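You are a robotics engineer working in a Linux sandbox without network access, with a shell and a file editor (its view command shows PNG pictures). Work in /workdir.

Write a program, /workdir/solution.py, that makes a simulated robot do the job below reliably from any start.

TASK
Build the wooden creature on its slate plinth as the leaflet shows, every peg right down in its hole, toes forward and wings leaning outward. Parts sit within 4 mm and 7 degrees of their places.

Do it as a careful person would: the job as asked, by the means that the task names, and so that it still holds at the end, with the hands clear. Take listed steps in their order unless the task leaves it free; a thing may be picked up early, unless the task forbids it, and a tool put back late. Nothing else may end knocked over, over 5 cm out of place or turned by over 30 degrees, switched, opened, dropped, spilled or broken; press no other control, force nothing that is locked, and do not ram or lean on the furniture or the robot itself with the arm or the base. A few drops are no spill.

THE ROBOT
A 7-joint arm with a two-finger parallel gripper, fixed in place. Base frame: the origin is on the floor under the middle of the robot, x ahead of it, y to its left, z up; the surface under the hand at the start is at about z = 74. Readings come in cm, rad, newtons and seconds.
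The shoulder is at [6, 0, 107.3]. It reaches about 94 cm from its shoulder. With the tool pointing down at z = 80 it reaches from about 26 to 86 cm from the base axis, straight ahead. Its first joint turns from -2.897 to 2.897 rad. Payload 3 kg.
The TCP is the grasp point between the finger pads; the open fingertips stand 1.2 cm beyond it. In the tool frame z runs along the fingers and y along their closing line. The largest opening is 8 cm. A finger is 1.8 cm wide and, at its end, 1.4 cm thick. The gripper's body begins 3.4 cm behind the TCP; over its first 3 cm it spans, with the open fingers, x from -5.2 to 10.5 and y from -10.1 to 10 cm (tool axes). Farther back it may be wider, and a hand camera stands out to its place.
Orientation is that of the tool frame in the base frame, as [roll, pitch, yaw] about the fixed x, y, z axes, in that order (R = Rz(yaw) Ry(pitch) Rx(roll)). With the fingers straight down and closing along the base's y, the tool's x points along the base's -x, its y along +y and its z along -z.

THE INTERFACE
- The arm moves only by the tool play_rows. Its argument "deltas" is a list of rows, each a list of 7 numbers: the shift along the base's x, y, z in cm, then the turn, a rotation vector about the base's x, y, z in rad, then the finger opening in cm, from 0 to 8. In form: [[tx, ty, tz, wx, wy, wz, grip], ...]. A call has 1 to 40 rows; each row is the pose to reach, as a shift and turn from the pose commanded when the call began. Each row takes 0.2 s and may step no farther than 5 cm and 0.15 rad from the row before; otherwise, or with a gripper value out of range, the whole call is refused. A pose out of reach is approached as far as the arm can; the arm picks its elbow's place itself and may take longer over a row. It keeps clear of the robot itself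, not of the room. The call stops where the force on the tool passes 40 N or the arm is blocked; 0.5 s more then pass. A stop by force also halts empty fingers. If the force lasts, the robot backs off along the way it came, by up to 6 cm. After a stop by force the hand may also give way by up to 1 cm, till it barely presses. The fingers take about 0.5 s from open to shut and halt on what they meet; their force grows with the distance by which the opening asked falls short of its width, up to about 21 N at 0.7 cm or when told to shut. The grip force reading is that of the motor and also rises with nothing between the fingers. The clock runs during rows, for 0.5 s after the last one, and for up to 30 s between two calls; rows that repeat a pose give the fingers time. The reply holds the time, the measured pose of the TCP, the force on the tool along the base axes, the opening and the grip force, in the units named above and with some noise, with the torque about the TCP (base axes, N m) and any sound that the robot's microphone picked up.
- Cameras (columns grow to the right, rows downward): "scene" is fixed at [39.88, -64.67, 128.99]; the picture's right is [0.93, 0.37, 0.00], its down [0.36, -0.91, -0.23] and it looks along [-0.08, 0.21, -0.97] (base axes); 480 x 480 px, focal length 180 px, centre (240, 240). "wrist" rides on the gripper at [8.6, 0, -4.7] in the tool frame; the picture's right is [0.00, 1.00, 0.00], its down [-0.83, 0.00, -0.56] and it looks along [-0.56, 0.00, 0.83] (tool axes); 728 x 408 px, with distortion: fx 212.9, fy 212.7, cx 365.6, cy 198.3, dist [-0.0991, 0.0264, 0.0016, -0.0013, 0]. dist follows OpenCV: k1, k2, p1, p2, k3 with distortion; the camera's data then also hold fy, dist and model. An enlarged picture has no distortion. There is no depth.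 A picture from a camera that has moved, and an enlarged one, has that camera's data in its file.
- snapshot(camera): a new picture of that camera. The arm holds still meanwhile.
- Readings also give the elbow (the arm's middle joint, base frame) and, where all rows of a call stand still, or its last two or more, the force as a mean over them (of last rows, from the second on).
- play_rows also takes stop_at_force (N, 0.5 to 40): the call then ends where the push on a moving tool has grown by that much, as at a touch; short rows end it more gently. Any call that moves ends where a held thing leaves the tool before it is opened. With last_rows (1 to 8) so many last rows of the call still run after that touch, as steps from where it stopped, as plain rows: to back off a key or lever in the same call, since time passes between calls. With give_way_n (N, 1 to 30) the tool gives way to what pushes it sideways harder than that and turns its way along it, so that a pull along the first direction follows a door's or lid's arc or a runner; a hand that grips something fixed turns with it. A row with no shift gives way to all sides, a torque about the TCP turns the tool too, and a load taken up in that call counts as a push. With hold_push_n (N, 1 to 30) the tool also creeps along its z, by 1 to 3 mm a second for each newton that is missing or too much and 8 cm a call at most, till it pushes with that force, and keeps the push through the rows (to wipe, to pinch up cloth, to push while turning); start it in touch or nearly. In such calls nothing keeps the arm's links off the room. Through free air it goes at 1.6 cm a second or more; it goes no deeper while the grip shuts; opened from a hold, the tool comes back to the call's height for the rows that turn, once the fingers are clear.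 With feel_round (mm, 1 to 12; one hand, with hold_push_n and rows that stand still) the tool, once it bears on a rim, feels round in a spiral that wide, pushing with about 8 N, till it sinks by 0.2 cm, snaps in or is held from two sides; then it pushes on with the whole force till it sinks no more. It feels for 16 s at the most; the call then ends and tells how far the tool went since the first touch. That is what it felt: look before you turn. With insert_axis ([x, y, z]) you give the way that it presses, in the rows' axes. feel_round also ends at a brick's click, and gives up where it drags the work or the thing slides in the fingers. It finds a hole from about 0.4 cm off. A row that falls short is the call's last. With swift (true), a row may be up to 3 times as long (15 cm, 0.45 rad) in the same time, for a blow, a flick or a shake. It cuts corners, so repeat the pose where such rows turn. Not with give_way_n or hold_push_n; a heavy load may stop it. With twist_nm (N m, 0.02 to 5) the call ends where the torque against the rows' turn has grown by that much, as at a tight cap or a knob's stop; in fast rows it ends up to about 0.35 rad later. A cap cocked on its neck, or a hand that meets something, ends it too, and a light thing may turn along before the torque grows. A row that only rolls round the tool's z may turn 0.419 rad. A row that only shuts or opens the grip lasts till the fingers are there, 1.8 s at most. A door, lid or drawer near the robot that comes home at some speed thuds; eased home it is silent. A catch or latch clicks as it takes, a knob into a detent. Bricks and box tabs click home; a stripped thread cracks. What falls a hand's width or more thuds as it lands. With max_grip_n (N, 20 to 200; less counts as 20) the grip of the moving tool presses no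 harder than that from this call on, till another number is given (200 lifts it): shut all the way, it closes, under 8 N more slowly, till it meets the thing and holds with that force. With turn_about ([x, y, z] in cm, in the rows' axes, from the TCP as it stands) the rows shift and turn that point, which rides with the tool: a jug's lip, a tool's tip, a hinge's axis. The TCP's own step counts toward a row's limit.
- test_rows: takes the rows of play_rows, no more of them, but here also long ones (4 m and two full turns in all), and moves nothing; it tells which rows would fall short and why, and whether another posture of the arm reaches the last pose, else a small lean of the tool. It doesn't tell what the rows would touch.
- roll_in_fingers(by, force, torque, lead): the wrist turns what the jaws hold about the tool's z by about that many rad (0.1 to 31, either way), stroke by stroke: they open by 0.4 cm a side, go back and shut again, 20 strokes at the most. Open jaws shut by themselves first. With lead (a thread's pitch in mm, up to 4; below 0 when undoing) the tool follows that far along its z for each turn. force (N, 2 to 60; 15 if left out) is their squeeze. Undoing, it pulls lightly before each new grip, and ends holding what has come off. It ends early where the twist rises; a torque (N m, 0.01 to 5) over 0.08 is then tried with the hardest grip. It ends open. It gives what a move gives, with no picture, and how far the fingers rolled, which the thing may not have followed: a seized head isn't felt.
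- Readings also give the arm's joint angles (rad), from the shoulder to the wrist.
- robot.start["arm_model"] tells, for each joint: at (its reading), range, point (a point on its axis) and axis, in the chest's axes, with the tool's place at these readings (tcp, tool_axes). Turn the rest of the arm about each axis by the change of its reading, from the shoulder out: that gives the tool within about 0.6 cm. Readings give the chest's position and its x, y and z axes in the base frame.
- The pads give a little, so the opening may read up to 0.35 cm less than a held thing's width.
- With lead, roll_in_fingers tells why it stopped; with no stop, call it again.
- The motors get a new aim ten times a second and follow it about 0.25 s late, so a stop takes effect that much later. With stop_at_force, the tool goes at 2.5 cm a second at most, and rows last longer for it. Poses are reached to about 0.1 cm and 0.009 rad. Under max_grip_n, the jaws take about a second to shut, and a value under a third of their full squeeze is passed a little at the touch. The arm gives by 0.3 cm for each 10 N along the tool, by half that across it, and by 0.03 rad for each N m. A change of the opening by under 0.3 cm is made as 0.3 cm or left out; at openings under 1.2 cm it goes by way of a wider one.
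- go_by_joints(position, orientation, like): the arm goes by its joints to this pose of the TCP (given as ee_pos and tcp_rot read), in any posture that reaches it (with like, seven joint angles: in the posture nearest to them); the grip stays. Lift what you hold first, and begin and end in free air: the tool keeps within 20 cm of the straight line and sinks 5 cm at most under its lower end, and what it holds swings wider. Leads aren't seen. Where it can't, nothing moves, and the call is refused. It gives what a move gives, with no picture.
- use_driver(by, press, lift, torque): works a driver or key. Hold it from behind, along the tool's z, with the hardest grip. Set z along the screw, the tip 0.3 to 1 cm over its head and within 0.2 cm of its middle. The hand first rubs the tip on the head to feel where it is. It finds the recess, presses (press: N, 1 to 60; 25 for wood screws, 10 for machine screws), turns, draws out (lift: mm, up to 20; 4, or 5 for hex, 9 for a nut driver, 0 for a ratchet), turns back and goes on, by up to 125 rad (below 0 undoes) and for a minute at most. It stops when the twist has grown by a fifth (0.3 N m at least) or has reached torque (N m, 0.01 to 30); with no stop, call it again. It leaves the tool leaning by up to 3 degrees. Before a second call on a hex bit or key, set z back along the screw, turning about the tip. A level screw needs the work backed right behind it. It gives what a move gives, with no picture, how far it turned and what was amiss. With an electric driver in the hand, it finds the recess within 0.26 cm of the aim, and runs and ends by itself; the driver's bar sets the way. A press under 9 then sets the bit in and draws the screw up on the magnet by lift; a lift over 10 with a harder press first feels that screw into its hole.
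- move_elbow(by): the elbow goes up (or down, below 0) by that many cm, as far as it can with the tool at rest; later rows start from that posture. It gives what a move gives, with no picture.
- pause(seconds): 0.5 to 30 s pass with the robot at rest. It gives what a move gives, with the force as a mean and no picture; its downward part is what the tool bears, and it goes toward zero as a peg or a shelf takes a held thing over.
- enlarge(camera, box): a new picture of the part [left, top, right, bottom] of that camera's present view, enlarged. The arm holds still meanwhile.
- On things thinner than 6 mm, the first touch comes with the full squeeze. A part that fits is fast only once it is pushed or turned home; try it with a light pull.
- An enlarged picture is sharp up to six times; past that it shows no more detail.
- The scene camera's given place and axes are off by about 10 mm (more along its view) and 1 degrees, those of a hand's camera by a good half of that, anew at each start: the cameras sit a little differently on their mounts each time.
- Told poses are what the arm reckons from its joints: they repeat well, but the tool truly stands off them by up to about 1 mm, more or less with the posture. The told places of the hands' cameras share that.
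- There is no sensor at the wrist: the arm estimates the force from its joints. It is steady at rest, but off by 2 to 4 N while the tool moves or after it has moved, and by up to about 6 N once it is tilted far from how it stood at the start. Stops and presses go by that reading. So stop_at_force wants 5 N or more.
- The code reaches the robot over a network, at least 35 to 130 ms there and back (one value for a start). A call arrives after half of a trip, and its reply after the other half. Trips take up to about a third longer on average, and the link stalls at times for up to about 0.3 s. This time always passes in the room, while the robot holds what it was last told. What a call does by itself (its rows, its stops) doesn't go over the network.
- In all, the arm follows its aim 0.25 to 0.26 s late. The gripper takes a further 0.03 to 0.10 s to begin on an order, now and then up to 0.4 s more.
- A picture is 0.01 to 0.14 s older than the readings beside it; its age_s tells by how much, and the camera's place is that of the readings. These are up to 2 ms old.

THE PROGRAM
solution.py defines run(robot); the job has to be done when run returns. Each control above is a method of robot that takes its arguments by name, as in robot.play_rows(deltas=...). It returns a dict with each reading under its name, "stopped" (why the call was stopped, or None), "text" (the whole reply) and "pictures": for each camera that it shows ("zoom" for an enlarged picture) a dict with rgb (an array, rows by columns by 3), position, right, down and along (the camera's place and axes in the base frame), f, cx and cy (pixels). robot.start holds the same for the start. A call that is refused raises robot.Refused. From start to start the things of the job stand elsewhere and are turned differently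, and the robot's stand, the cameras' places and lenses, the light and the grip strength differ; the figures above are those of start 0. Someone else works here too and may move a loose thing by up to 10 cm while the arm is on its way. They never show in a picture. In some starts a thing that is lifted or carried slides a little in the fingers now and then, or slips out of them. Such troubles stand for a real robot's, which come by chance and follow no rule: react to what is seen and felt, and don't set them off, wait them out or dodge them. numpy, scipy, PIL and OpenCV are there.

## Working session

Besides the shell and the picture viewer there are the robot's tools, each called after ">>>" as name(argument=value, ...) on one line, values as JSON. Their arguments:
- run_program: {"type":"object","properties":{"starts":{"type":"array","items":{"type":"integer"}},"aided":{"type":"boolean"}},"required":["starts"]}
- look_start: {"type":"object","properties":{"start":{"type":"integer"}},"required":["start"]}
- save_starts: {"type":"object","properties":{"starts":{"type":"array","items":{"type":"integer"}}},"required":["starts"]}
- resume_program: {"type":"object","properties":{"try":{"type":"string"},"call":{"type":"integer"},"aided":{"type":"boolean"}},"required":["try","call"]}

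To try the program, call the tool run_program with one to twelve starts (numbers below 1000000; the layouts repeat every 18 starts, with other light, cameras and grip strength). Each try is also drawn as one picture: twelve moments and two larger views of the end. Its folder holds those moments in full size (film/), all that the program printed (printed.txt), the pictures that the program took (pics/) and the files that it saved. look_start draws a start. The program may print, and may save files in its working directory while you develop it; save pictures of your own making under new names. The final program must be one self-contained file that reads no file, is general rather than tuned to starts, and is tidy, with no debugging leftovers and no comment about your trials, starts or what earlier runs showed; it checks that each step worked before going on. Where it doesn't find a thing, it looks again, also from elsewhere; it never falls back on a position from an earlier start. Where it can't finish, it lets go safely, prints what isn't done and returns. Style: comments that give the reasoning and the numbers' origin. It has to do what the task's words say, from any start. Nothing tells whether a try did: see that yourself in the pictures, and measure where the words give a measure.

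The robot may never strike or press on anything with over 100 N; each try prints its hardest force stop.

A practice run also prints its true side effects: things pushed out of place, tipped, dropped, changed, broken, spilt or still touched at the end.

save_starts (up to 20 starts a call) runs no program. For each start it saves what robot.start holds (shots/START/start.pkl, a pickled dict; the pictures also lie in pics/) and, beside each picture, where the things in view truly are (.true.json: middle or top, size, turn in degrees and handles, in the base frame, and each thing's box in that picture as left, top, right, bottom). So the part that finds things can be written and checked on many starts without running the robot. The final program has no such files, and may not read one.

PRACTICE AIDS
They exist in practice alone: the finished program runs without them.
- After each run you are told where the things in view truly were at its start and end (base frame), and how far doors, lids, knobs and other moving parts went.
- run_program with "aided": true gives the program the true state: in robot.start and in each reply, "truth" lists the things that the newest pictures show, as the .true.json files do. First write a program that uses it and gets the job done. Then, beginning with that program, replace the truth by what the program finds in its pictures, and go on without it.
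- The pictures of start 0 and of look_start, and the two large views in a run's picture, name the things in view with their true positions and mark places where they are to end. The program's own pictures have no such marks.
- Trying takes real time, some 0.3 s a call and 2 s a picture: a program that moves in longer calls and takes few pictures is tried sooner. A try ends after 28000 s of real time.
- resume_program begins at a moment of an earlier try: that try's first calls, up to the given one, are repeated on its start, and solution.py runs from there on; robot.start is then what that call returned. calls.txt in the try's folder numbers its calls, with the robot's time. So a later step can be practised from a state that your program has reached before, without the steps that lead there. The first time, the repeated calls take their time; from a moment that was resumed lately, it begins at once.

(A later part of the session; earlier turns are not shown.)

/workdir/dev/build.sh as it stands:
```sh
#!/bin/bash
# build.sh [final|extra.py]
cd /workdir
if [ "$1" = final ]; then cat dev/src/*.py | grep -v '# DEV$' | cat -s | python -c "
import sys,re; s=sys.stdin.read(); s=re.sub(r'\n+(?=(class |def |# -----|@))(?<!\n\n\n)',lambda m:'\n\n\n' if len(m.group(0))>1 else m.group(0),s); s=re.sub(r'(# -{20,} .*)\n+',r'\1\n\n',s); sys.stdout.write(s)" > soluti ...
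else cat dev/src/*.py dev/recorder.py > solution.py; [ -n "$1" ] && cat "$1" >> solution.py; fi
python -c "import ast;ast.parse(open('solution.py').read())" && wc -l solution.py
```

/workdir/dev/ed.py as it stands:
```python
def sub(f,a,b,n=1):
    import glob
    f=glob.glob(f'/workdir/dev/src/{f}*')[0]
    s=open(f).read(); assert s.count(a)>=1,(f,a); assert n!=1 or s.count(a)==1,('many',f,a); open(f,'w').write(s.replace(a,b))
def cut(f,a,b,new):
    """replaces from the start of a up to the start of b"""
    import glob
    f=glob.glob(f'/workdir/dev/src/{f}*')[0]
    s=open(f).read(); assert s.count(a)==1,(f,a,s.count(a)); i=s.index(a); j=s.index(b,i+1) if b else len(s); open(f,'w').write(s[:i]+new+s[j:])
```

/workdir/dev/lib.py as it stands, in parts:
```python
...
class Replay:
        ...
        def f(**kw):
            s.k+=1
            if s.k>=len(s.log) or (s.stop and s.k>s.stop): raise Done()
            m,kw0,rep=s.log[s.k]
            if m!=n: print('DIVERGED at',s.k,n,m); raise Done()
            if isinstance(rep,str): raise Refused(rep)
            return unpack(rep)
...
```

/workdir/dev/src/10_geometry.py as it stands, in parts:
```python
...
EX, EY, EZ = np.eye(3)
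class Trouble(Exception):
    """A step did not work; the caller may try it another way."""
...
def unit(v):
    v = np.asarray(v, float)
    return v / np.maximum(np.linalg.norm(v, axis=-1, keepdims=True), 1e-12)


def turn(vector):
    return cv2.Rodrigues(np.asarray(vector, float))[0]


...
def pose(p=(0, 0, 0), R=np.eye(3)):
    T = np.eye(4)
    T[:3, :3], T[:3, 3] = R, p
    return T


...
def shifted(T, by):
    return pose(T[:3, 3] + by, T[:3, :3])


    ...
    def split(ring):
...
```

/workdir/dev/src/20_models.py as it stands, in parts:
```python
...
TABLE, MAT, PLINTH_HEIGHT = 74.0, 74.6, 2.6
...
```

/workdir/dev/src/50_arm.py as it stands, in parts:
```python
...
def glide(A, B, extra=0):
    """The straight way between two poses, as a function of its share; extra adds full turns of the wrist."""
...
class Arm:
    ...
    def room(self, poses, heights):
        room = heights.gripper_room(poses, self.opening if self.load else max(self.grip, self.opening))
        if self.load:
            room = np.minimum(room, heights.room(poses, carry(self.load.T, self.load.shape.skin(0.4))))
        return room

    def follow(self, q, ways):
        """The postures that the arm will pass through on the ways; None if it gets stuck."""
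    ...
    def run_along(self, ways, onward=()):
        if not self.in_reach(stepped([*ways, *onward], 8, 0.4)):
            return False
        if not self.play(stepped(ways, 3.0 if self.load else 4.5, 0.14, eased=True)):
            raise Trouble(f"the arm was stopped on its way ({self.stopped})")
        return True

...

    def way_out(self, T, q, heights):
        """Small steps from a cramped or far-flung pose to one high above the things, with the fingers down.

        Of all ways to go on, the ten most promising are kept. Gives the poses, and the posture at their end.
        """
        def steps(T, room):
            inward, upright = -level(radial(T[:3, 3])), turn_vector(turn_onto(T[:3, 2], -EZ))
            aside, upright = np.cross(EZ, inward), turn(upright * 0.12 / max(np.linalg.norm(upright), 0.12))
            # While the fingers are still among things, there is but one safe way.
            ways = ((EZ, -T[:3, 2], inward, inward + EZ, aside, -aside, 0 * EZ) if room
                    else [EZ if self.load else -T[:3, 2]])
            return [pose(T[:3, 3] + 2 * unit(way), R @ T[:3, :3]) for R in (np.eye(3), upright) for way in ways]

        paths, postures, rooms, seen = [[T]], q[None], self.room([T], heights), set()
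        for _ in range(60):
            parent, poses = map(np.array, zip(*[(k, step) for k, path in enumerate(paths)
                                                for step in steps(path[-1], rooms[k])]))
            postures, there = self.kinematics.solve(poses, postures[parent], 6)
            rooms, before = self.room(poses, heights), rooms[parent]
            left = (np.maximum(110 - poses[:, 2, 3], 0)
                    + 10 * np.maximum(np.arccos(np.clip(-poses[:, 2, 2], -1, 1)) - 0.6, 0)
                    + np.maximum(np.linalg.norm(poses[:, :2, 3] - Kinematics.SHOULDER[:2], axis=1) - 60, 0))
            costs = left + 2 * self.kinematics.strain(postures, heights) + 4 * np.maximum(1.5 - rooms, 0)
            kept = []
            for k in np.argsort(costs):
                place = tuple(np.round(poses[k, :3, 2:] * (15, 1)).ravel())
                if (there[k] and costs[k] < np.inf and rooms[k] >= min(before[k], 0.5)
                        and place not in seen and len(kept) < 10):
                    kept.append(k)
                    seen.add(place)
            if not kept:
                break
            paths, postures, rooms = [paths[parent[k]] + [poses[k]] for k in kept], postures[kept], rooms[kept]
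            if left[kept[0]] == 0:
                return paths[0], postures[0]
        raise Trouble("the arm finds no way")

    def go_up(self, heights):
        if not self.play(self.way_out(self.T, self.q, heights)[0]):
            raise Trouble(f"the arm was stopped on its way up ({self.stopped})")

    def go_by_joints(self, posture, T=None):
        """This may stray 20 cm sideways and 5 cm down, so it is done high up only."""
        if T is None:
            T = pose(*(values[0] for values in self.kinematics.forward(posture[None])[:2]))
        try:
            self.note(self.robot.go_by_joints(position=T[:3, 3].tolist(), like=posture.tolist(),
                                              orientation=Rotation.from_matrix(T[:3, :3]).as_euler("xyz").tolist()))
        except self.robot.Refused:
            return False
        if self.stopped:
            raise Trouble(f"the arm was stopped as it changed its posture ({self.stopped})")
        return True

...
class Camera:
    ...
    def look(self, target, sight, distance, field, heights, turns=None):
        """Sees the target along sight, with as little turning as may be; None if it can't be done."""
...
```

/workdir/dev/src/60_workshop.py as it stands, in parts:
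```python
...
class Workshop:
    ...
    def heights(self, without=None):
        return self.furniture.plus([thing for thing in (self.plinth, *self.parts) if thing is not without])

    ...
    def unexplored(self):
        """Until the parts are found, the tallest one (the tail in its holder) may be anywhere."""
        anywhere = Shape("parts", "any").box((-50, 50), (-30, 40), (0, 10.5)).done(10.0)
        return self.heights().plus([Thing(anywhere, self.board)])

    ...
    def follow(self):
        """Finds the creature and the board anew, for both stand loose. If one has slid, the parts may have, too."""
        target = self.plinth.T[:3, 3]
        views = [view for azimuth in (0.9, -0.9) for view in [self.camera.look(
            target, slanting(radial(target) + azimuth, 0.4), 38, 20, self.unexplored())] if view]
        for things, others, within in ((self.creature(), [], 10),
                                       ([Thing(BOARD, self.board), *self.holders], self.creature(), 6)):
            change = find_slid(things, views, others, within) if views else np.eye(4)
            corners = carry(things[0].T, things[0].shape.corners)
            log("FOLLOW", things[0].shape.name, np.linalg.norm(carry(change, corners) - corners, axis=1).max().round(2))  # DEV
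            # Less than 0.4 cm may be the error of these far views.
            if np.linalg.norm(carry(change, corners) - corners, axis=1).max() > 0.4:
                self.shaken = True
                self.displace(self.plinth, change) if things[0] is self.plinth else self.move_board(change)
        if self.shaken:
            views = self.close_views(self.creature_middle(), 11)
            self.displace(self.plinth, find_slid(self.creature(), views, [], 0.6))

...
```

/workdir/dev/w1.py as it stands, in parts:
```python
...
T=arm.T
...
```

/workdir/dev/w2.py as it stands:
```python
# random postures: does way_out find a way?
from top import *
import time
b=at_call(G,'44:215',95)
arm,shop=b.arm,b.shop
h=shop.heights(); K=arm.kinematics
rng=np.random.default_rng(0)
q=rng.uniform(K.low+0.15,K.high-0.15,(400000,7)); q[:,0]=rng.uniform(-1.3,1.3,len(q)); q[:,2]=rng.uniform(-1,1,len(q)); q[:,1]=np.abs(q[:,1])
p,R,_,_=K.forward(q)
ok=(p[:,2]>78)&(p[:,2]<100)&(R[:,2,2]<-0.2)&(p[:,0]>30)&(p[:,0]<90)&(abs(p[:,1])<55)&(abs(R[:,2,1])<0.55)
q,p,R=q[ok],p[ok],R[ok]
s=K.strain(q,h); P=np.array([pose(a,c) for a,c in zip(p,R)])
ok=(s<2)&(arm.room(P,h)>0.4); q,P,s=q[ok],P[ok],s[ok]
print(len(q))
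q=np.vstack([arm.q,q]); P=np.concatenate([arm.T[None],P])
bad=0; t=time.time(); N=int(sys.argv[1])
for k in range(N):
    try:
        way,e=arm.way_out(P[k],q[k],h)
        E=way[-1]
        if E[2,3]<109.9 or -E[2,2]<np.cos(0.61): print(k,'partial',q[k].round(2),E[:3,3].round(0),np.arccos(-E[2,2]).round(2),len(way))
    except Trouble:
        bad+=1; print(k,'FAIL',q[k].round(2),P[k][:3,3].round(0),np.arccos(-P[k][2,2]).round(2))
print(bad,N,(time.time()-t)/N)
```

```bash
cd /workdir/dev && cp src/50_arm.py /tmp/50_arm_041.py && cat > /tmp/e1.py <<'EOF'
from ed import *
sub('50','''            return [pose(T[:3, 3] + 2 * unit(way), R @ T[:3, :3]) for R in (np.eye(3), upright) for way in ways]
''','''            # A wrist that is twisted far can't be set upright directly; leaning aside untwists it.
            turns = [np.eye(3), upright] + [turn(lean * inward) for lean in (0.12, -0.12) if room]
            return [pose(T[:3, 3] + 2 * unit(way), R @ T[:3, :3]) for R in turns for way in ways]
''')
EOF
PYTHONPATH=. python /tmp/e1.py; OMP_NUM_THREADS=1 python w2.py 150
```

```text
17619
13 FAIL [ 0.8   0.35 -0.48  2.1  -2.65 -0.25 -3.37] [54. 21. 89.] 0.5
20 FAIL [-0.49  0.58  1.    2.41  2.05 -0.22 -3.4 ] [44. 18. 80.] 0.39
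24 FAIL [-1.27  0.45  0.74  2.36  2.09 -0.07 -1.76] [ 44. -26.  81.] 0.46
39 FAIL [ 0.8   1.1  -0.62  1.31  2.56 -0.17  1.26] [80. 15. 85.] 0.91
47 FAIL [-0.48  0.53  0.67  2.4  -2.08 -0.29  0.81] [42. 25. 85.] 0.6
50 FAIL [-0.01  0.16 -0.78  2.45 -2.02 -0.14  1.74] [ 44. -27.  90.] 0.51
58 FAIL [-0.4   0.24  0.84  2.6   2.7   0.17 -3.28] [41. 18. 83.] 0.59
64 FAIL [ 0.16  0.53 -0.87  2.37 -2.36 -0.3   1.5 ] [ 37. -24.  80.] 0.26
89 FAIL [-0.57  0.66 -0.53  1.83 -2.71 -0.31 -0.49] [ 35. -49.  83.] 0.47
97 FAIL [-0.4   0.38  0.75  1.99  2.26 -0.05  0.59] [67. 15. 97.] 0.86
106 FAIL [ 0.7   0.66  0.17  1.56  2.68 -0.29 -0.53] [55. 47. 89.] 0.66
134 FAIL [-0.66  0.16  0.48  2.79 -2.06  0.78 -3.17] [ 41. -12.  82.] 0.84
147 FAIL [ 0.25  0.52 -0.47  2.36  2.21 -0.34 -2.31] [ 40. -24.  83.] 0.51
13 150 0.2953662951787313
```

```bash
cd /workdir/dev && cp /tmp/50_arm_041.py src/50_arm.py && cat > /tmp/e1.py <<'EOF'
from ed import *
sub('50','''    def way_out(self, T, q, heights):
        """Small steps from a cramped or far-flung pose to one high above the things, with the fingers down.

        Of all ways to go on, the ten most promising are kept. Gives the poses, and the posture at their end.
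        """''','''    def way_out(self, T, q, heights, twisted=False):
        """Small steps from a cramped or far-flung pose to one high above the things, with the fingers down.

        Of all ways to go on, the ten most promising are kept. Gives the poses, and the posture at their end.
        A twisted wrist can't point down up there. It may lean any way, and goes 6 cm higher to make up for that.
        """''')
sub('50','''            return [pose(T[:3, 3] + 2 * unit(way), R @ T[:3, :3]) for R in (np.eye(3), upright) for way in ways]
''','''            turns = [np.eye(3), upright]
            if twisted and room:
                turns += [turn(0.12 * axis) for axis in (inward, -inward, aside, -aside)]
            return [pose(T[:3, 3] + 2 * unit(way), R @ T[:3, :3]) for R in turns for way in ways]
''')
sub('50','''            left = (np.maximum(110 - poses[:, 2, 3], 0)
                    + 10 * np.maximum(np.arccos(np.clip(-poses[:, 2, 2], -1, 1)) - 0.6, 0)
''','''            left = (np.maximum(height - poses[:, 2, 3], 0)
                    + 10 * np.maximum(np.arccos(np.clip(-poses[:, 2, 2], -1, 1)) - tilt, 0)
''')
sub('50','''        paths, postures, rooms, seen = [[T]], q[None], self.room([T], heights), set()
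''','''        height, tilt = (116, np.pi) if twisted else (110, 0.6)
        paths, postures, rooms, seen = [[T]], q[None], self.room([T], heights), set()
''')
sub('50','''        raise Trouble("the arm finds no way")
''','''        if twisted:
            raise Trouble("the arm finds no way")
        return self.way_out(T, q, heights, twisted=True)
''')
EOF
PYTHONPATH=. python /tmp/e1.py; OMP_NUM_THREADS=1 python w2.py 600 | tail -75
```

```text
17619
0 partial [ 1.09  0.73 -0.66  1.89 -2.3   0.04 -3.28] [ 59.  28. 117.] 1.22 19
4 partial [ 0.58  0.89  0.36  1.57  2.05 -0.13  0.35] [ 48.  40. 116.] 0.86 22
13 partial [ 0.8   0.35 -0.48  2.1  -2.65 -0.25 -3.37] [ 54.  21. 117.] 1.69 15
24 partial [-1.27  0.45  0.74  2.36  2.09 -0.07 -1.76] [ 44. -26. 117.] 1.0 19
39 partial [ 0.8   1.1  -0.62  1.31  2.56 -0.17  1.26] [ 64.  12. 116.] 1.07 20
47 partial [-0.48  0.53  0.67  2.4  -2.08 -0.29  0.81] [ 41.  24. 117.] 0.83 17
54 partial [ 0.79  0.74 -0.44  2.19  1.93 -0.36  0.04] [ 55.  -2. 118.] 0.97 20
58 partial [-0.4   0.24  0.84  2.6   2.7   0.17 -3.28] [ 41.  18. 117.] 1.01 18
60 partial [-0.32  0.15  0.16  2.44  1.5  -0.29  1.24] [ 52. -21. 116.] 0.97 12
64 partial [ 0.16  0.53 -0.87  2.37 -2.36 -0.3   1.5 ] [ 37. -24. 116.] 1.0 19
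89 partial [-0.57  0.66 -0.53  1.83 -2.71 -0.31 -0.49] [ 35. -49. 117.] 0.68 18
97 partial [-0.4   0.38  0.75  1.99  2.26 -0.05  0.59] [ 63.  14. 118.] 1.15 12
106 partial [ 0.7   0.66  0.17  1.56  2.68 -0.29 -0.53] [ 49.  42. 116.] 0.91 16
134 partial [-0.66  0.16  0.48  2.79 -2.06  0.78 -3.17] [ 41. -12. 118.] 1.21 19
147 partial [ 0.25  0.52 -0.47  2.36  2.21 -0.34 -2.31] [ 40. -24. 117.] 1.34 18
172 partial [ 1.11  0.35 -0.03  2.42  1.68 -0.18  1.03] [ 38.  33. 117.] 0.86 18
173 partial [ 0.86  0.21 -0.74  2.64 -2.24 -0.01 -3.16] [ 41.   8. 118.] 1.22 19
181 partial [-0.31  0.39  0.51  2.19  2.17 -0.28  1.41] [ 57.  -1. 117.] 1.07 17
189 partial [-1.26  0.24  0.36  2.25  2.65 -0.2  -1.52] [ 32. -41. 117.] 0.72 15
195 partial [ 1.2   0.89 -0.99  1.81 -1.25  0.42 -3.4 ] [ 64.  16. 116.] 1.07 15
212 partial [-0.53  0.48  0.41  1.76  2.2  -0.26  0.16] [ 62. -18. 116.] 0.9 12
217 partial [ 0.03  0.38  0.12  2.28 -2.26 -0.31 -2.75] [ 48.  18. 116.] 1.31 17
220 partial [-0.58  0.75  0.91  1.98  2.64 -0.22 -0.88] [ 58.  17. 118.] 2.01 18
250 partial [ 0.08  0.07 -0.93  2.87 -1.51 -0.18 -1.96] [ 35. -16. 116.] 1.22 17
253 partial [-1.2   0.47  0.34  2.09  2.58  0.06  0.58] [ 40. -45. 118.] 1.04 19
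255 partial [-0.33  0.49  0.87  1.93  1.83 -0.43  0.64] [ 62.  15. 116.] 0.94 12
274 partial [ 1.    0.03 -0.45  2.43  2.52  0.14  0.77] [ 50.  23. 116.] 1.13 12
293 partial [-0.48  0.38  0.8   2.77  1.86 -0.4  -1.06] [ 33.  -0. 117.] 1.29 20
304 partial [-0.12  0.33 -0.23  2.01  2.23 -0.    1.23] [ 58. -26. 116.] 1.02 12
305 partial [ 0.32  0.7  -0.93  2.51 -2.32  0.78 -3.28] [ 35. -39. 117.] 2.67 18
306 partial [-1.04  0.19  0.63  2.63  2.21 -0.09  0.18] [ 36. -20. 117.] 1.21 18
312 partial [ 0.04  0.34 -0.41  2.53  2.43 -0.31 -1.93] [ 31. -23. 116.] 1.4 18
337 partial [-0.51  0.38  0.16  2.29 -2.22 -0.27 -3.45] [ 52.  -4. 116.] 1.35 17
344 partial [ 0.75  0.55 -0.01  1.96 -1.97  0.71 -3.48] [ 52.  35. 116.] 1.03 17
354 partial [-0.4   1.02  0.14  1.12  2.15 -0.22  0.73] [ 59. -26. 116.] 1.49 21
356 partial [ 0.07  0.06 -0.79  2.44  2.61 -0.23  0.59] [ 32. -33. 116.] 1.16 13
396 partial [ 1.1   1.03 -0.56  1.27  2.15  0.47  1.86] [ 51.  38. 118.] 1.15 20
400 partial [-0.15  0.41 -0.1   2.36 -2.32 -0.33  0.25] [ 45.   0. 116.] 0.96 19
414 partial [-1.25  0.48 -0.07  2.23 -1.52 -0.38 -3.42] [ 34. -47. 118.] 1.07 17
436 partial [ 0.17  0.37  0.09  2.65  1.78 -0.4   0.84] [ 40.  -6. 116.] 1.18 19
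475 partial [ 0.05  0.49 -0.39  2.41  2.23 -0.41 -3.39] [ 34. -27. 116.] 1.46 18
515 partial [ 0.48  0.6   0.44  1.87 -2.62 -0.16 -3.36] [ 36.  51. 117.] 1.25 16
538 partial [ 0.16  0.6   0.3   1.8   2.03 -0.31  1.55] [ 63.  15. 116.] 1.06 16
553 partial [-0.84  0.3   0.47  2.25  1.65 -0.19  1.05] [ 53. -31. 116.] 1.0 13
556 partial [ 1.06  0.5  -0.77  2.36 -2.66  0.67 -2.83] [ 62.   9. 116.] 2.65 16
560 partial [-0.85  0.67  0.96  2.28 -2.13  0.88 -3.32] [ 63.   3. 118.] 1.14 18
561 partial [-1.08  0.04  0.9   2.7   1.97 -0.25  0.9 ] [ 38. -18. 118.] 1.28 16
565 partial [-0.41  0.13  0.14  2.73 -1.71 -0.33  0.03] [ 43.   6. 117.] 1.19 16
570 partial [ 0.9   0.12 -0.71  2.78 -2.25  0.11 -3.14] [ 35.   9. 117.] 1.28 19
599 partial [ 0.7   0.15 -0.73  2.77  1.47 -0.29 -2.04] [ 40. -17. 118.] 1.32 16
0 600 0.18726611057917278
```

```bash
cd /workdir/dev && cat > /tmp/e1.py <<'EOF'
from ed import *
sub('50','(116, np.pi) if twisted','(116, 1.6) if twisted')
EOF
PYTHONPATH=. python /tmp/e1.py; sed -i 's/way,e=arm.way_out(P\[k\],q\[k\],h)/way,e=arm.way_out(P[k],q[k],h2)/; s/^bad=0;/h2=shop.unexplored() if len(sys.argv)>2 else h\nbad=0;/' w2.py
(OMP_NUM_THREADS=1 python w2.py 600 | grep -v partial) & (OMP_NUM_THREADS=1 python w2.py 400 u | grep -v partial > /tmp/u.txt); wait; tail -40 /tmp/u.txt
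```

```text
17619
0 600 0.2023397703965505
17619
22 FAIL [ 1.06  0.18 -0.74  2.72  1.93  0.01 -1.97] [42.  1. 83.] 0.31
36 FAIL [ 0.07  1.03 -0.08  1.45 -0.98 -0.34 -2.38] [84. 13. 83.] 0.87
54 FAIL [ 0.79  0.74 -0.44  2.19  1.93 -0.36  0.04] [55. -2. 80.] 0.64
134 FAIL [-0.66  0.16  0.48  2.79 -2.06  0.78 -3.17] [ 41. -12.  82.] 0.84
173 FAIL [ 0.86  0.21 -0.74  2.64 -2.24 -0.01 -3.16] [41.  8. 82.] 0.37
196 FAIL [-0.53  0.11  0.58  2.85 -1.67  0.75 -2.89] [38. -4. 81.] 0.73
213 FAIL [ 0.9   1.23 -0.55  1.14 -0.76  0.7  -0.81] [79. 35. 80.] 1.01
271 FAIL [-1.07  1.33  0.96  2.65 -2.61  0.26 -2.68] [31. 28. 81.] 0.87
293 FAIL [-0.48  0.38  0.8   2.77  1.86 -0.4  -1.06] [33. -1. 79.] 0.11
300 FAIL [-0.57  0.43  0.58  2.32  2.25 -0.41 -0.61] [47. -8. 82.] 0.2
305 FAIL [ 0.32  0.7  -0.93  2.51 -2.32  0.78 -3.28] [ 36. -40.  83.] 1.3
311 FAIL [-0.11  0.06  0.09  2.87  0.94 -0.2  -0.06] [ 43. -11.  86.] 0.37
331 FAIL [ 0.12  0.3   0.    2.65  1.6  -0.4  -3.24] [ 43. -12.  84.] 0.44
341 FAIL [ 0.97  0.38 -0.99  2.87 -0.14 -0.42 -3.45] [49. -4. 85.] 0.53
379 FAIL [-0.43  0.12 -0.16  2.88  2.1   1.2  -3.38] [43. -8. 86.] 1.26
15 400 0.17997155010700225
```

```bash
cd /workdir/dev && cat > /tmp/e1.py <<'EOF'
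from ed import *
sub('60','''        target = self.plinth.T[:3, 3]
        views = [view for azimuth in (0.9, -0.9) for view in [self.camera.look(
''','''        target = self.plinth.T[:3, 3]
        self.arm.rise(MAT + 18, self.heights())     # clear of the unexplored layer, even with the hand on its side
        views = [view for azimuth in (0.9, -0.9) for view in [self.camera.look(
''')
sub('50','''    def go_by_joints(self, posture, T=None):
''','''    def rise(self, height, heights):
        """Takes the tool to this height at least; straight up, if the joints allow that."""
        way = glide(self.T, shifted(self.T, max(height - self.T[2, 3], 0) * EZ))
        if self.follow(self.q, [way]) is None or not self.run_along([way]):
            self.go_up(heights)

    def go_by_joints(self, posture, T=None):
''')
EOF
PYTHONPATH=. python /tmp/e1.py; cat > w3.py <<'EOF'
# random postures: rise, then way_out with unexplored
exec(open('w2.py').read().split('h2=shop')[0])
h2=shop.unexplored(); bad=0;n=0
for k in range(int(sys.argv[1])):
    T=P[k]; U=shifted(T,max(MAT+18-T[2,3],0)*EZ); f=arm.follow(q[k],[glide(T,U)])
    try:
        if f is None: n+=1; arm.way_out(T,q[k],h)
        else: arm.way_out(U,f[-1],h2)
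    except Trouble: bad+=1; print(k,'FAIL',f is None,q[k].round(2),P[k][:3,3].round(0),np.arccos(-P[k][2,2]).round(2))
print(bad,n)
EOF
OMP_NUM_THREADS=1 python w3.py 1000; cat resume.py | head -30
```

```text
17619
305 FAIL False [ 0.32  0.7  -0.93  2.51 -2.32  0.78 -3.28] [ 36. -40.  83.] 1.3
379 FAIL False [-0.43  0.12 -0.16  2.88  2.1   1.2  -3.38] [43. -8. 86.] 1.26
2 59
# resume.py RUN:START:CALL... [extra.py]: builds a solution.py that goes on from the last snapshot at or before each CALL (picked by the robot's time)
from lib import *
import base64,zlib,os
sts=[]; extra=''
for a in sys.argv[1:]:
    if a.endswith('.py'): extra+=open(a).read(); continue
    n,c=a.rsplit(':',1); d=rundir(n); S=pickle.load(open(d+'/states.pkl','rb')); call=max(k for k in S if k<=int(c))
    t=next(float(l.split()[1]) for l in open(d+'/calls.txt') if l.split()[0]==str(call))
    start=dict(start_of(n)); start['pictures']={k:dict(p,rgb=None) for k,p in start['pictures'].items()}
    sts.append(dict(call=call,t=t,state=S[call],start=start,name=n)); print('resume at call',call,'of',d,'t',t)
open('/tmp/extra.py','w').write(f"\nSTATES = pickle.loads(zlib.decompress(base64.b64decode({base64.b64encode(zlib.compress(pickle.dumps(sts)))!r})))\n"+extra)
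os.system('/workdir/dev/build.sh /tmp/extra.py')
```

```bash
cd /workdir && dev/build.sh && python -c "import ast;ast.parse(open('solution.py').read())" && tail -5 solution.py && df -h . | tail -1
```

```text
2742 solution.py
GRASPS = []
def _logged_take(self, views):
    try: return _take(self, views)
    finally: pickle.dump(GRASPS, open('grasps.pkl', 'wb'))
Hand.take = _logged_take
/dev/vda        252G  8.3G   73G  11% /
```

>>> run_program(starts=[215,218,219,220,221,222])

```text
start 215: the program ran to its end; ended at 1382 s after 1038 calls; force stops 0; side effects: none; picture: runs/045_start215/film.png
truly, at the start (base frame, cm): slim front leg middle [75.1, 0.4, 75.3], turned 85.0 degrees; slim front leg middle [70.3, 36.1, 75.3], turned -86.0 degrees; big hind leg middle [69.3, -3.0, 78.0], turned 49.0 degrees; big hind leg middle [71.5, 10.2, 78.0], turned -10.0 degrees; creature body middle [56.0, -13.6, 77.1], turned -90.0 degrees; creature neck middle [70.4, 40.9, 75.8], turned -69.0 degrees; plumed tail middle [75.0, -8.8, 79.7], turned -90.0 degrees; red crest middle [65.0, -25.1, 77.1], turned -90.0 degrees; orange crest middle [56.0, -25.6, 76.6], turned -90.0 degrees; left wing middle [72.6, -15.5, 74.9], turned -34.0 degrees; right wing middle [81.5, 44.8, 75.2], turned -61.0 degrees; yellow ruff middle [56.0, 32.5, 75.9], turned -90.0 degrees; creature head middle [38.8, 32.5, 75.7], turned -122.0 degrees; cream horn middle [49.3, 21.2, 74.7], turned -78.0 degrees
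truly, at the end (base frame, cm): big hind leg middle [57.0, 3.6, 79.4], turned -90.0 degrees; creature body middle [58.5, 7.0, 84.3], turned -90.0 degrees; plumed tail middle [58.5, -0.7, 90.0], turned -90.0 degrees; red crest middle [58.5, 6.2, 87.5], turned -90.0 degrees; orange crest middle [58.5, 4.1, 87.0], turned -91.0 degrees; left wing middle [55.7, 6.3, 89.8], turned -90.0 degrees; right wing middle [61.3, 6.3, 89.8], turned -90.0 degrees; yellow ruff middle [58.5, 12.9, 90.4], turned -91.0 degrees; creature head middle [58.6, 14.5, 92.4], turned -90.0 degrees; cream horn middle [57.5, 12.8, 95.3], turned -49.0 degrees; cream horn middle [59.6, 12.8, 95.3], turned 36.0 degrees; slate plinth middle [58.5, 7.0, 75.9], turned -90.0 degrees; model parts board middle [66.0, 7.0, 75.2], turned -90.0 degrees; creature leaflet middle [93.5, 12.0, 87.3], turned -90.0 degrees
Setback: the arm was stopped on its way up (stopped in row 7: the held thing left the tool; the commanded pose is now the measured one)
The creature is built.
wall 1337 cpu 134 MB 332

start 218: the program ran to its end; ended at 1462 s after 1094 calls; force stops 1, the hardest at 43 N; side effects: none; picture: runs/045_start218/film.png
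truly, at the start (base frame, cm): slim front leg middle [65.4, 10.1, 75.3], turned 0.0 degrees; slim front leg middle [66.0, 37.8, 75.3], turned -135.0 degrees; big hind leg middle [68.2, 1.3, 78.0], turned -100.0 degrees; big hind leg middle [71.9, -3.9, 78.0], turned 75.0 degrees; creature body middle [56.0, -8.5, 77.1], turned -90.0 degrees; creature neck middle [73.8, 46.4, 75.8], turned -49.0 degrees; plumed tail middle [75.0, -3.8, 79.7], turned -90.0 degrees; red crest middle [65.0, -20.1, 77.1], turned -90.0 degrees; left wing middle [79.9, -12.1, 74.6], turned -168.0 degrees; right wing middle [77.7, 36.7, 75.1], turned 130.0 degrees; yellow ruff middle [56.0, 37.5, 75.9], turned -90.0 degrees; creature head middle [60.5, 26.8, 76.3], turned -78.0 degrees; cream horn middle [50.4, 38.2, 75.1], turned 103.0 degrees; cream horn middle [67.4, 30.6, 75.3], turned -41.0 degrees; folded red t-shirt middle [60.0, -41.4, 77.1], turned -89.0 degrees; folded red t-shirt middle [61.0, -41.0, 75.0], turned -91.0 degrees
truly, at the end (base frame, cm): slim front leg middle [57.1, 16.2, 79.4], turned -90.0 degrees; creature body middle [58.6, 12.1, 84.3], turned -90.0 degrees; creature neck middle [58.6, 17.1, 88.5], turned -90.0 degrees; plumed tail middle [58.7, 4.4, 90.0], turned -90.0 degrees; red crest middle [58.7, 11.3, 87.5], turned -89.0 degrees; orange crest middle [58.7, 9.2, 87.0], turned -90.0 degrees; left wing middle [55.8, 11.3, 89.8], turned -90.0 degrees; right wing middle [61.5, 11.4, 89.8], turned -90.0 degrees; yellow ruff middle [58.6, 18.1, 90.4], turned -90.0 degrees; creature head middle [58.6, 19.5, 92.4], turned -90.0 degrees; cream horn middle [57.6, 17.8, 95.3], turned -22.0 degrees; cream horn middle [59.7, 17.9, 95.3], turned -138.0 degrees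; slate plinth middle [58.7, 12.1, 75.9], turned -90.0 degrees; model parts board middle [65.9, 12.1, 75.2], turned -90.0 degrees; creature leaflet middle [93.5, 17.0, 87.3], turned -90.0 degrees
Setback: the hand was jolted as it closed on the red crest
Setback: the left wing did not come up freely
The creature is built.
wall 1596 cpu 133 MB 345

start 219: the program ran to its end; ended at 1204 s after 1006 calls; force stops 0; side effects: none; picture: runs/045_start219/film.png
truly, at the start (base frame, cm): slim front leg middle [67.7, -4.1, 75.3], turned 49.0 degrees; slim front leg middle [70.9, 30.9, 75.3], turned 30.0 degrees; big hind leg middle [74.8, 9.9, 78.0], turned -24.0 degrees; big hind leg middle [80.1, -15.8, 78.0], turned -42.0 degrees; creature body middle [56.0, -13.5, 77.1], turned -90.0 degrees; creature neck middle [70.7, 23.5, 75.8], turned -2.0 degrees; plumed tail middle [75.0, -8.8, 79.7], turned -90.0 degrees; red crest middle [65.0, -25.1, 77.1], turned -90.0 degrees; orange crest middle [56.0, -25.5, 76.6], turned -90.0 degrees; left wing middle [76.0, -2.6, 74.9], turned -138.0 degrees; right wing middle [64.1, 34.8, 75.7], turned 0.0 degrees; yellow ruff middle [56.0, 32.5, 75.9], turned -90.0 degrees; creature head middle [44.1, 33.5, 75.7], turned -77.0 degrees; cream horn middle [60.8, 27.7, 75.3], turned -61.0 degrees; slate plinth middle [58.5, 7.0, 75.9], turned -90.0 degrees; model parts board middle [66.0, 7.0, 75.2], turned -90.0 degrees
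truly, at the end (base frame, cm): slim front leg middle [57.0, 11.1, 79.4], turned -90.0 degrees; big hind leg middle [60.0, 3.6, 79.4], turned -90.0 degrees; big hind leg middle [57.0, 3.6, 79.4], turned -90.0 degrees; creature body middle [58.5, 6.9, 84.3], turned -90.0 degrees; creature neck middle [58.5, 12.0, 88.5], turned -90.0 degrees; plumed tail middle [58.4, -0.7, 90.0], turned -90.0 degrees; red crest middle [58.5, 6.2, 87.5], turned -90.0 degrees; orange crest middle [58.5, 4.1, 87.0], turned -90.0 degrees; left wing middle [55.6, 6.3, 89.8], turned -90.0 degrees; right wing middle [61.3, 6.3, 89.8], turned -90.0 degrees; yellow ruff middle [58.5, 12.9, 90.4], turned -90.0 degrees; creature head middle [58.5, 14.3, 92.4], turned -90.0 degrees; cream horn middle [57.5, 12.6, 95.3], turned 56.0 degrees; cream horn middle [59.5, 12.6, 95.3], turned 108.0 degrees; slate plinth middle [58.5, 7.0, 75.9], turned -90.0 degrees; model parts board middle [66.0, 7.0, 75.2], turned -90.0 degrees
The creature is built.
wall 1159 cpu 114 MB 336

start 220: the program ran to its end; ended at 1563 s after 1066 calls; force stops 0; side effects: none; picture: runs/045_start220/film.png
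truly, at the start (base frame, cm): slim front leg middle [70.9, -1.2, 75.3], turned -178.0 degrees; slim front leg middle [76.7, 10.9, 75.3], turned 24.0 degrees; big hind leg middle [80.7, -22.6, 78.0], turned 84.0 degrees; big hind leg middle [78.1, -0.7, 78.0], turned 79.0 degrees; creature body middle [56.0, -28.5, 77.1], turned -90.0 degrees; creature neck middle [67.4, 26.4, 75.8], turned 68.0 degrees; plumed tail middle [75.0, -23.8, 79.7], turned -90.0 degrees; red crest middle [65.0, -40.1, 77.1], turned -90.0 degrees; left wing middle [82.4, -31.5, 74.7], turned 179.0 degrees; right wing middle [80.6, 21.9, 75.1], turned -4.0 degrees; yellow ruff middle [56.0, 17.5, 75.9], turned -90.0 degrees; creature head middle [55.0, 9.5, 76.3], turned -169.0 degrees; cream horn middle [51.7, 24.8, 75.3], turned -55.0 degrees; cream horn middle [71.6, 15.9, 75.3], turned -176.0 degrees; slate plinth middle [58.5, -8.0, 75.9], turned -90.0 degrees
truly, at the end (base frame, cm): slim front leg middle [57.0, -3.9, 79.4], turned -89.0 degrees; slim front leg middle [60.0, -3.9, 79.4], turned -90.0 degrees; big hind leg middle [60.0, -11.5, 79.4], turned -89.0 degrees; big hind leg middle [57.0, -11.5, 79.4], turned -89.0 degrees; creature body middle [58.5, -8.1, 84.3], turned -90.0 degrees; creature neck middle [58.4, -3.2, 88.5], turned -90.0 degrees; plumed tail middle [58.5, -15.8, 90.0], turned -90.0 degrees; red crest middle [58.4, -8.8, 87.5], turned -90.0 degrees; orange crest middle [58.5, -10.9, 87.0], turned -90.0 degrees; left wing middle [91.5, -31.5, 74.5], turned 8.0 degrees; right wing middle [80.6, 21.9, 75.1], turned -4.0 degrees; yellow ruff middle [56.0, 17.5, 75.9], turned -90.0 degrees; creature head middle [55.0, 9.5, 76.3], turned -169.0 degrees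; cream horn middle [51.7, 24.8, 75.3], turned -55.0 degrees; cream horn middle [71.6, 15.9, 75.3], turned -176.0 degrees; slate plinth middle [58.5, -8.0, 75.9], turned -90.0 degrees
Setback: the arm was stopped on its way (stopped in row 6: the held thing left the tool; the commanded pose is now the measured one)
Setback: there is no way to take the left wing to its seat
Setback: there is no way to take the left wing to its seat
Setback: there is no way to take the left wing to its seat
Setback: there is no way to take the left wing to its seat
Setback: there is no way to take the left wing to its seat
Setback: there is no way to take the left wing to its seat
Setback: there is no way to take the left wing to its seat
Setback: there is no way to take the left wing to its seat
Setback: there is no way to take the left wing to its seat
Setback: there is no way to take the left wing to its seat
Setback: there is no way to take the left wing to its seat
Setback: there is no way to take the left wing to its seat
Setback: there is no way to take the left wing to its seat
Not built in: left wing, right wing, ruff, head, horn, horn.
wall 1514 cpu 343 MB 375

start 221: the program ran to its end; ended at 1266 s after 969 calls; force stops 0; side effects: none; picture: runs/045_start221/film.png
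truly, at the start (base frame, cm): slim front leg middle [79.6, 17.9, 75.3], turned 69.0 degrees; slim front leg middle [70.2, 26.8, 75.3], turned 64.0 degrees; big hind leg middle [79.1, -4.8, 78.0], turned 104.0 degrees; big hind leg middle [73.1, 2.9, 78.0], turned 67.0 degrees; creature body middle [56.0, -18.6, 77.1], turned -90.0 degrees; creature neck middle [61.9, 33.4, 75.8], turned -143.0 degrees; plumed tail middle [75.0, -13.8, 79.7], turned -90.0 degrees; red crest middle [65.0, -30.1, 77.1], turned -90.0 degrees; orange crest middle [56.0, -30.6, 76.6], turned -90.0 degrees; left wing middle [81.7, -25.1, 74.6], turned -142.0 degrees; right wing middle [79.0, 26.1, 74.8], turned -94.0 degrees; yellow ruff middle [56.0, 27.5, 75.9], turned -90.0 degrees; creature head middle [47.6, 3.7, 75.9], turned 27.0 degrees; cream horn middle [51.1, 22.9, 75.3], turned -43.0 degrees; cream horn middle [63.9, 19.4, 75.3], turned -99.0 degrees; slate plinth middle [58.5, 2.0, 75.9], turned -90.0 degrees
truly, at the end (base frame, cm): slim front leg middle [57.0, 6.1, 79.4], turned -90.0 degrees; big hind leg middle [57.0, -1.4, 79.4], turned -90.0 degrees; big hind leg middle [60.0, -1.4, 79.4], turned -90.0 degrees; creature body middle [58.5, 2.0, 84.3], turned -90.0 degrees; creature neck middle [58.6, 7.1, 88.5], turned -90.0 degrees; plumed tail middle [58.5, -5.7, 90.0], turned -90.0 degrees; red crest middle [58.5, 1.3, 87.5], turned -90.0 degrees; orange crest middle [58.5, -0.8, 87.0], turned -90.0 degrees; left wing middle [55.7, 1.4, 89.8], turned -90.0 degrees; right wing middle [61.3, 1.3, 89.8], turned -90.0 degrees; yellow ruff middle [58.6, 8.0, 90.4], turned -90.0 degrees; creature head middle [58.6, 9.5, 92.4], turned -90.0 degrees; cream horn middle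 [59.7, 7.7, 95.3], turned -137.0 degrees; cream horn middle [57.5, 7.8, 95.3], turned 35.0 degrees; slate plinth middle [58.5, 2.0, 75.9], turned -90.0 degrees; model parts board middle [66.0, 2.0, 75.2], turned -90.0 degrees
The creature is built.
wall 1233 cpu 122 MB 340

start 222: the program ran to its end; ended at 1103 s after 865 calls; force stops 0; side effects: none; picture: runs/045_start222/film.png
truly, at the start (base frame, cm): slim front leg middle [78.4, -1.2, 75.3], turned 56.0 degrees; slim front leg middle [65.3, 18.7, 75.3], turned 91.0 degrees; big hind leg middle [67.9, -14.2, 78.0], turned -177.0 degrees; big hind leg middle [72.4, -27.0, 78.0], turned -39.0 degrees; creature body middle [56.0, -18.5, 77.1], turned -90.0 degrees; creature neck middle [71.7, 22.9, 75.8], turned -146.0 degrees; plumed tail middle [75.0, -13.8, 79.7], turned -90.0 degrees; red crest middle [65.0, -30.1, 77.1], turned -90.0 degrees; left wing middle [82.1, -24.9, 74.6], turned -103.0 degrees; right wing middle [77.8, 39.3, 75.1], turned -172.0 degrees; yellow ruff middle [56.0, 27.5, 75.9], turned -90.0 degrees; creature head middle [58.2, 18.9, 76.3], turned 34.0 degrees; cream horn middle [55.8, 41.5, 74.7], turned -176.0 degrees; cream horn middle [69.1, 35.3, 75.3], turned -114.0 degrees
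truly, at the end (base frame, cm): creature body middle [58.5, 1.9, 84.3], turned -90.0 degrees; creature neck middle [58.5, 6.9, 88.5], turned -91.0 degrees; plumed tail middle [58.4, -5.8, 90.0], turned -90.0 degrees; red crest middle [58.5, 1.2, 87.5], turned -90.0 degrees; orange crest middle [58.5, -0.9, 87.0], turned -91.0 degrees; left wing middle [55.6, 1.3, 89.8], turned -90.0 degrees; right wing middle [61.3, 1.2, 89.8], turned -90.0 degrees; yellow ruff middle [58.6, 7.9, 90.4], turned -91.0 degrees; creature head middle [58.6, 9.3, 92.4], turned -91.0 degrees; cream horn middle [57.5, 7.6, 95.3], turned 125.0 degrees; cream horn middle [59.6, 7.5, 95.3], turned -35.0 degrees; slate plinth middle [58.5, 2.0, 75.9], turned -90.0 degrees; model parts board middle [66.0, 2.0, 75.2], turned -90.0 degrees; creature leaflet middle [93.5, 7.0, 87.3], turned -90.0 degrees
The creature is built.
wall 1151 cpu 110 MB 315
```

```bash
cd /workdir; grep -n -E "MOVE|TROUBLE|SHOVE|shoved|inspect|in the way|make way|forgets|finds|searched" runs/045_start220/log.txt | cut -c1-200 | head -90
```

```text
2:[51] searched, lacking []
4:[63] inspect [70.9 -1.2 75.3] 3 [('front leg', 0.98)]
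6:[63] MOVE front leg 4.6 p0 w2.4 g0.8 t45/45 c0.9/0.4 plinth
20:[109] inspect [76.7 10.9 75.3] 3 [('front leg', 0.92)]
22:[109] MOVE front leg 8.3 p-1 w6.1 g1.0 t0/0 c0.2/0.1 table
34:[143] inspect [ 38.3 -37.9  74.7] 3 [('front leg', 0.88)]
36:[143] MOVE front leg 4.4 p0 w2.4 g0.7 t45/45 c0.8/0.5 plinth
57:[193] inspect [78.1 -0.7 78.1] 3 [('hind leg', 0.92)]
59:[193] MOVE hind leg 3.0 p2 w1.4 g0.3 t0/0 c0.2/0.1 plinth
74:[238] inspect [ 80.7 -22.6  78.1] 3 [('hind leg', 0.94)]
76:[238] MOVE hind leg 3.9 p0 w4.1 g0.7 t20/20 c0.4/0.3 plinth
91:[285] inspect [ 56.1 -28.7  77.1] 3 [('body', 0.89)]
93:[285] MOVE body 2.9 p0 w5.6 g0.3 t0/0 c0.1/0.1 plinth
108:[329] inspect [ 65.  -40.1  77.2] 3 [('red crest', 0.9)]
110:[329] MOVE red crest 3.1 p0 w0.7 g0.3 t0/0 c0.1/0.1 body
127:[370] inspect [ 56.1 -40.6  76.6] 3 [('orange crest', 0.91)]
129:[370] MOVE orange crest 3.4 p0 w0.7 g0.6 t1/0 c0.1/0.2 body
145:[415] inspect [ 75.  -23.8  79.6] 3 [('tail', 0.77)]
147:[415] MOVE tail 3.8 p0 w1.2 g0.8 t15/15 c0.3/0.3 body
166:[461] inspect [67.4 26.5 75.8] 3 [('neck', 0.9)]
168:[461] MOVE neck 4.4 p0 w1.0 g0.6 t30/60 c0.5/0.9 body
188:[514] inspect [ 82.4 -31.6  74.7] 3 [('left wing', 0.98), ('right wing', 0.65)]
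190:[514] MOVE left wing 15.6 p-1 w3.1 g2.2 t0/12 c0.8/0.2 table
197:[528] TROUBLE the arm was stopped on its way (stopped in row 6: the held thing left the tool; the commanded pose is now the measured one)
202:[544] searched, lacking []
213:[571] inspect [ 91.6 -31.5  74.6] 3 [('left wing', 0.9), ('right wing', 0.67)]
215:[571] MOVE left wing inf p0 w0.6 g1.4 t90/16 cinf/0.3 body
216:[571] TROUBLE there is no way to take the left wing to its seat
223:[589] searched, lacking []
232:[614] inspect [ 91.5 -31.4  74.6] 3 [('left wing', 0.89), ('right wing', 0.65)]
234:[614] MOVE left wing inf p0 w0.6 g1.4 t91/16 cinf/0.3 body
235:[614] TROUBLE there is no way to take the left wing to its seat
241:[631] searched, lacking []
250:[656] inspect [ 91.5 -31.4  74.7] 3 [('left wing', 0.94), ('right wing', 0.71)]
252:[656] MOVE left wing inf p0 w0.6 g1.4 t90/16 cinf/0.3 body
253:[656] TROUBLE there is no way to take the left wing to its seat
260:[672] searched, lacking []
269:[697] inspect [ 91.5 -31.4  74.6] 3 [('left wing', 0.93), ('right wing', 0.71)]
271:[697] MOVE left wing inf p0 w0.6 g1.4 t90/16 cinf/0.3 body
272:[697] TROUBLE there is no way to take the left wing to its seat
279:[715] searched, lacking []
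288:[740] inspect [ 91.5 -31.4  74.6] 3 [('left wing', 0.94), ('right wing', 0.7)]
290:[740] MOVE left wing inf p0 w0.6 g1.4 t90/16 cinf/0.3 body
291:[740] TROUBLE there is no way to take the left wing to its seat
297:[755] searched, lacking []
306:[780] inspect [ 91.5 -31.4  74.6] 3 [('left wing', 0.85), ('right wing', 0.63)]
308:[780] MOVE left wing inf p0 w0.6 g1.4 t90/16 cinf/0.3 body
309:[780] TROUBLE there is no way to take the left wing to its seat
316:[798] searched, lacking []
325:[823] inspect [ 91.5 -31.4  74.6] 3 [('left wing', 0.85), ('right wing', 0.69)]
327:[823] MOVE left wing inf p0 w0.6 g1.4 t90/16 cinf/0.3 body
328:[823] TROUBLE there is no way to take the left wing to its seat
335:[841] searched, lacking []
344:[866] inspect [ 91.6 -31.4  74.6] 3 [('left wing', 0.93), ('right wing', 0.71)]
346:[866] MOVE left wing inf p0 w0.6 g1.4 t90/16 cinf/0.3 body
347:[866] TROUBLE there is no way to take the left wing to its seat
354:[884] searched, lacking []
363:[909] inspect [ 91.5 -31.4  74.6] 3 [('left wing', 0.93), ('right wing', 0.68)]
365:[909] MOVE left wing inf p0 w0.6 g1.4 t90/16 cinf/0.3 body
366:[909] TROUBLE there is no way to take the left wing to its seat
372:[924] searched, lacking []
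381:[949] inspect [ 91.5 -31.5  74.6] 3 [('left wing', 0.94), ('right wing', 0.72)]
383:[949] MOVE left wing inf p0 w0.6 g1.4 t90/16 cinf/0.3 body
384:[949] TROUBLE there is no way to take the left wing to its seat
390:[964] searched, lacking []
399:[989] inspect [ 91.6 -31.4  74.6] 3 [('left wing', 0.93), ('right wing', 0.7)]
401:[989] MOVE left wing inf p0 w0.6 g1.4 t90/16 cinf/0.3 body
402:[989] TROUBLE there is no way to take the left wing to its seat
408:[1004] searched, lacking []
416:[1026] inspect [ 91.5 -31.4  74.6] 3 [('left wing', 0.91), ('right wing', 0.65)]
418:[1026] MOVE left wing inf p0 w0.6 g1.4 t90/16 cinf/0.3 body
419:[1026] TROUBLE there is no way to take the left wing to its seat
425:[1041] searched, lacking []
434:[1066] inspect [ 91.5 -31.4  74.6] 3 [('left wing', 0.94), ('right wing', 0.71)]
436:[1066] MOVE left wing inf p0 w0.6 g1.4 t90/16 cinf/0.3 body
437:[1066] TROUBLE there is no way to take the left wing to its seat
```

```bash
cd /workdir && grep -n -B12 -A6 "TROUBLE" runs/045_start218/log.txt | cut -c1-200; sed -n 20,34p runs/045_start215/log.txt | cut -c1-200
```

```text
101-[301]   down ([0.01, 0.03, -0.0], [0.002, -0.0, -0.001]) [-0.7  2.   0.5] 
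102-[302]   in hand 0.96 ([0.02, -0.01, 0.01], [-0.001, -0.002, 0.0]) 5.62
103-[302]   seen ([0.01, 0.02, -0.01], [0.003, -0.003, -0.001])
104-[303]   opened 7.42 [-0.3  1.9  1.3]
105-[313] SEAT body 3 0.93 ([-0.02, -0.03, -0.02], [-0.004, 0.0, -0.002])
106-[322] inspect [ 65.  -20.   77.2] 3 [('red crest', 0.83)]
107-[322]   moved by ([0.01, -0.0, -0.06], [0.002, -0.009, -0.012]) [ 65.03 -20.01  77.18]
108-[322] MOVE red crest 3.1 p0 w0.7 g0.3 t0/0 c0.1/0.1 body
109-[326]     elbow [0.26 0.26 0.  ] [0.02 0.  ] 
110-[328]   before grasp 0.93 ([0.0, -0.0, -0.01], [-0.004, -0.003, -0.013])
111-[330]   at grasp ([-0.0, 0.01, 0.03], [0.002, -0.004, 0.001]) [0.9 0.1 1.2]
112-[331]   shut 0.68 0.68 [-10.7   0.1   6. ]
113:[331] TROUBLE the hand was jolted as it closed on the red crest
114-[338]     elbow [0.53 0.53 0.19] [0.05 0.  ] 
115-[344]     elbow [0.89 0.89 0.44] [0. 0.] 
116-[345]   slid [(0.8, [0.04, -0.19], 0.002), (0.81, [0.04, -0.19], 0.003), (0.29, [0.03, 2.77], -0.006), (0.24, [2.17, -0.43], -0.013), (0.28, [-2.13, -0.17], 0.001)]
117-[345] FOLLOW plinth 0.21
118-[345]   slid [(0.82, [0.11, 0.06], -0.009), (0.82, [0.11, 0.06], -0.009), (0.46, [-2.41, 0.11], -0.008), (0.43, [-6.13, 0.11], -0.01), (0.44, [4.48, 0.05], -0.01)]
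119-[345] FOLLOW board 0.43
--
236-[654]   seen ([-0.03, 0.02, 0.08], [-0.005, -0.001, 0.009])
237-[655]   opened 5.94 [-2.2 -0.2  1.7]
238-[659]     elbow [0.89 0.33 0.04] [0.1 0. ] 
239-[663]     elbow [0.38 0.38 0.06] [0.01 0.  ] 
240-[667] inspect [ 75.8 -13.   79.6] 3 [('left wing', 0.93), ('right wing', 0.09)]
241-[667]   moved by ([0.04, 0.03, -0.01], [-0.014, 0.002, 0.002]) [ 75.85 -13.04  79.53]
242-[667] MOVE left wing 4.6 p0 w0.6 g1.4 t17/16 c0.4/0.3 body
243-[671]     elbow [-0.23 -0.23 -0.01] [0.01 0.  ] 
244-[674]   before grasp 0.76 ([-0.02, -0.02, 0.0], [-0.007, -0.006, -0.011])
245-[677]   at grasp ([-0.03, 0.01, -0.02], [0.005, -0.001, 0.002]) [2.7 1.  0. ]
246-[678]   shut 0.58 0.58 [1.1 1.  0.2]
247-[681]   opened 2.38 [ 1.3  1.2 -1.2]
248:[682] TROUBLE the left wing did not come up freely
249-[691]   slid [(0.74, [0.02, -0.03], 0.003), (0.75, [0.02, -0.03], 0.003), (0.26, [-2.25, -0.03], 0.021), (0.18, [-0.02, 2.95], -0.02), (0.16, [2.64, 2.86], -0.01)]
250-[691] FOLLOW plinth 0.06
251-[691]   slid [(0.83, [-0.03, 0.04], 0.001), (0.83, [-0.03, 0.04], 0.001), (0.34, [3.64, 0.08], 0.002), (0.3, [-6.14, 0.07], 0.001), (0.29, [-4.81, 0.07], 0.001)]
252-[691] FOLLOW board 0.13
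253-[697] searched, lacking []
254-[706]     elbow [0.24 0.24 0.04] [0.01 0.  ] 
[89]   down ([-0.01, -0.01, 0.03], [0.004, 0.001, 0.0]) [-2.6  2.5  4.5] 
[90]   in hand 0.9 ([0.01, 0.01, 0.0], [0.002, -0.003, -0.002]) 2.32
[90]   seen ([-0.01, 0.0, 0.03], [0.007, -0.002, 0.0])
[91]   opened 4.12 [-2.4  1.7  3. ]
[92]     by way out
[93]     by joints
[94]     bend 0
[102]     elbow [ 0.27  0.27 -0.  ] [0.01 0.  ] 
[103] inspect [65.  28.9 78.1] 3 [('front leg', 0.82)]
[103]   moved by ([-0.06, -0.05, -0.02], [-0.006, 0.005, 0.005]) [64.99 28.95 78.05]
[103] MOVE front leg 2.9 p1 w1.4 g0.3 t7/8 c0.1/0.1 plinth
[107]     elbow [ 0.43  0.3  -0.01] [0.02 0.  ] 
[110]   before grasp 0.94 ([0.04, 0.01, -0.03], [0.002, 0.007, 0.003])
[113]   at grasp ([0.0, -0.01, 0.02], [0.002, 0.006, 0.003]) [-1.1  2.5 -1.4]
[114]   shut 1.38 1.4 [-1.   2.4 -1.3]
```

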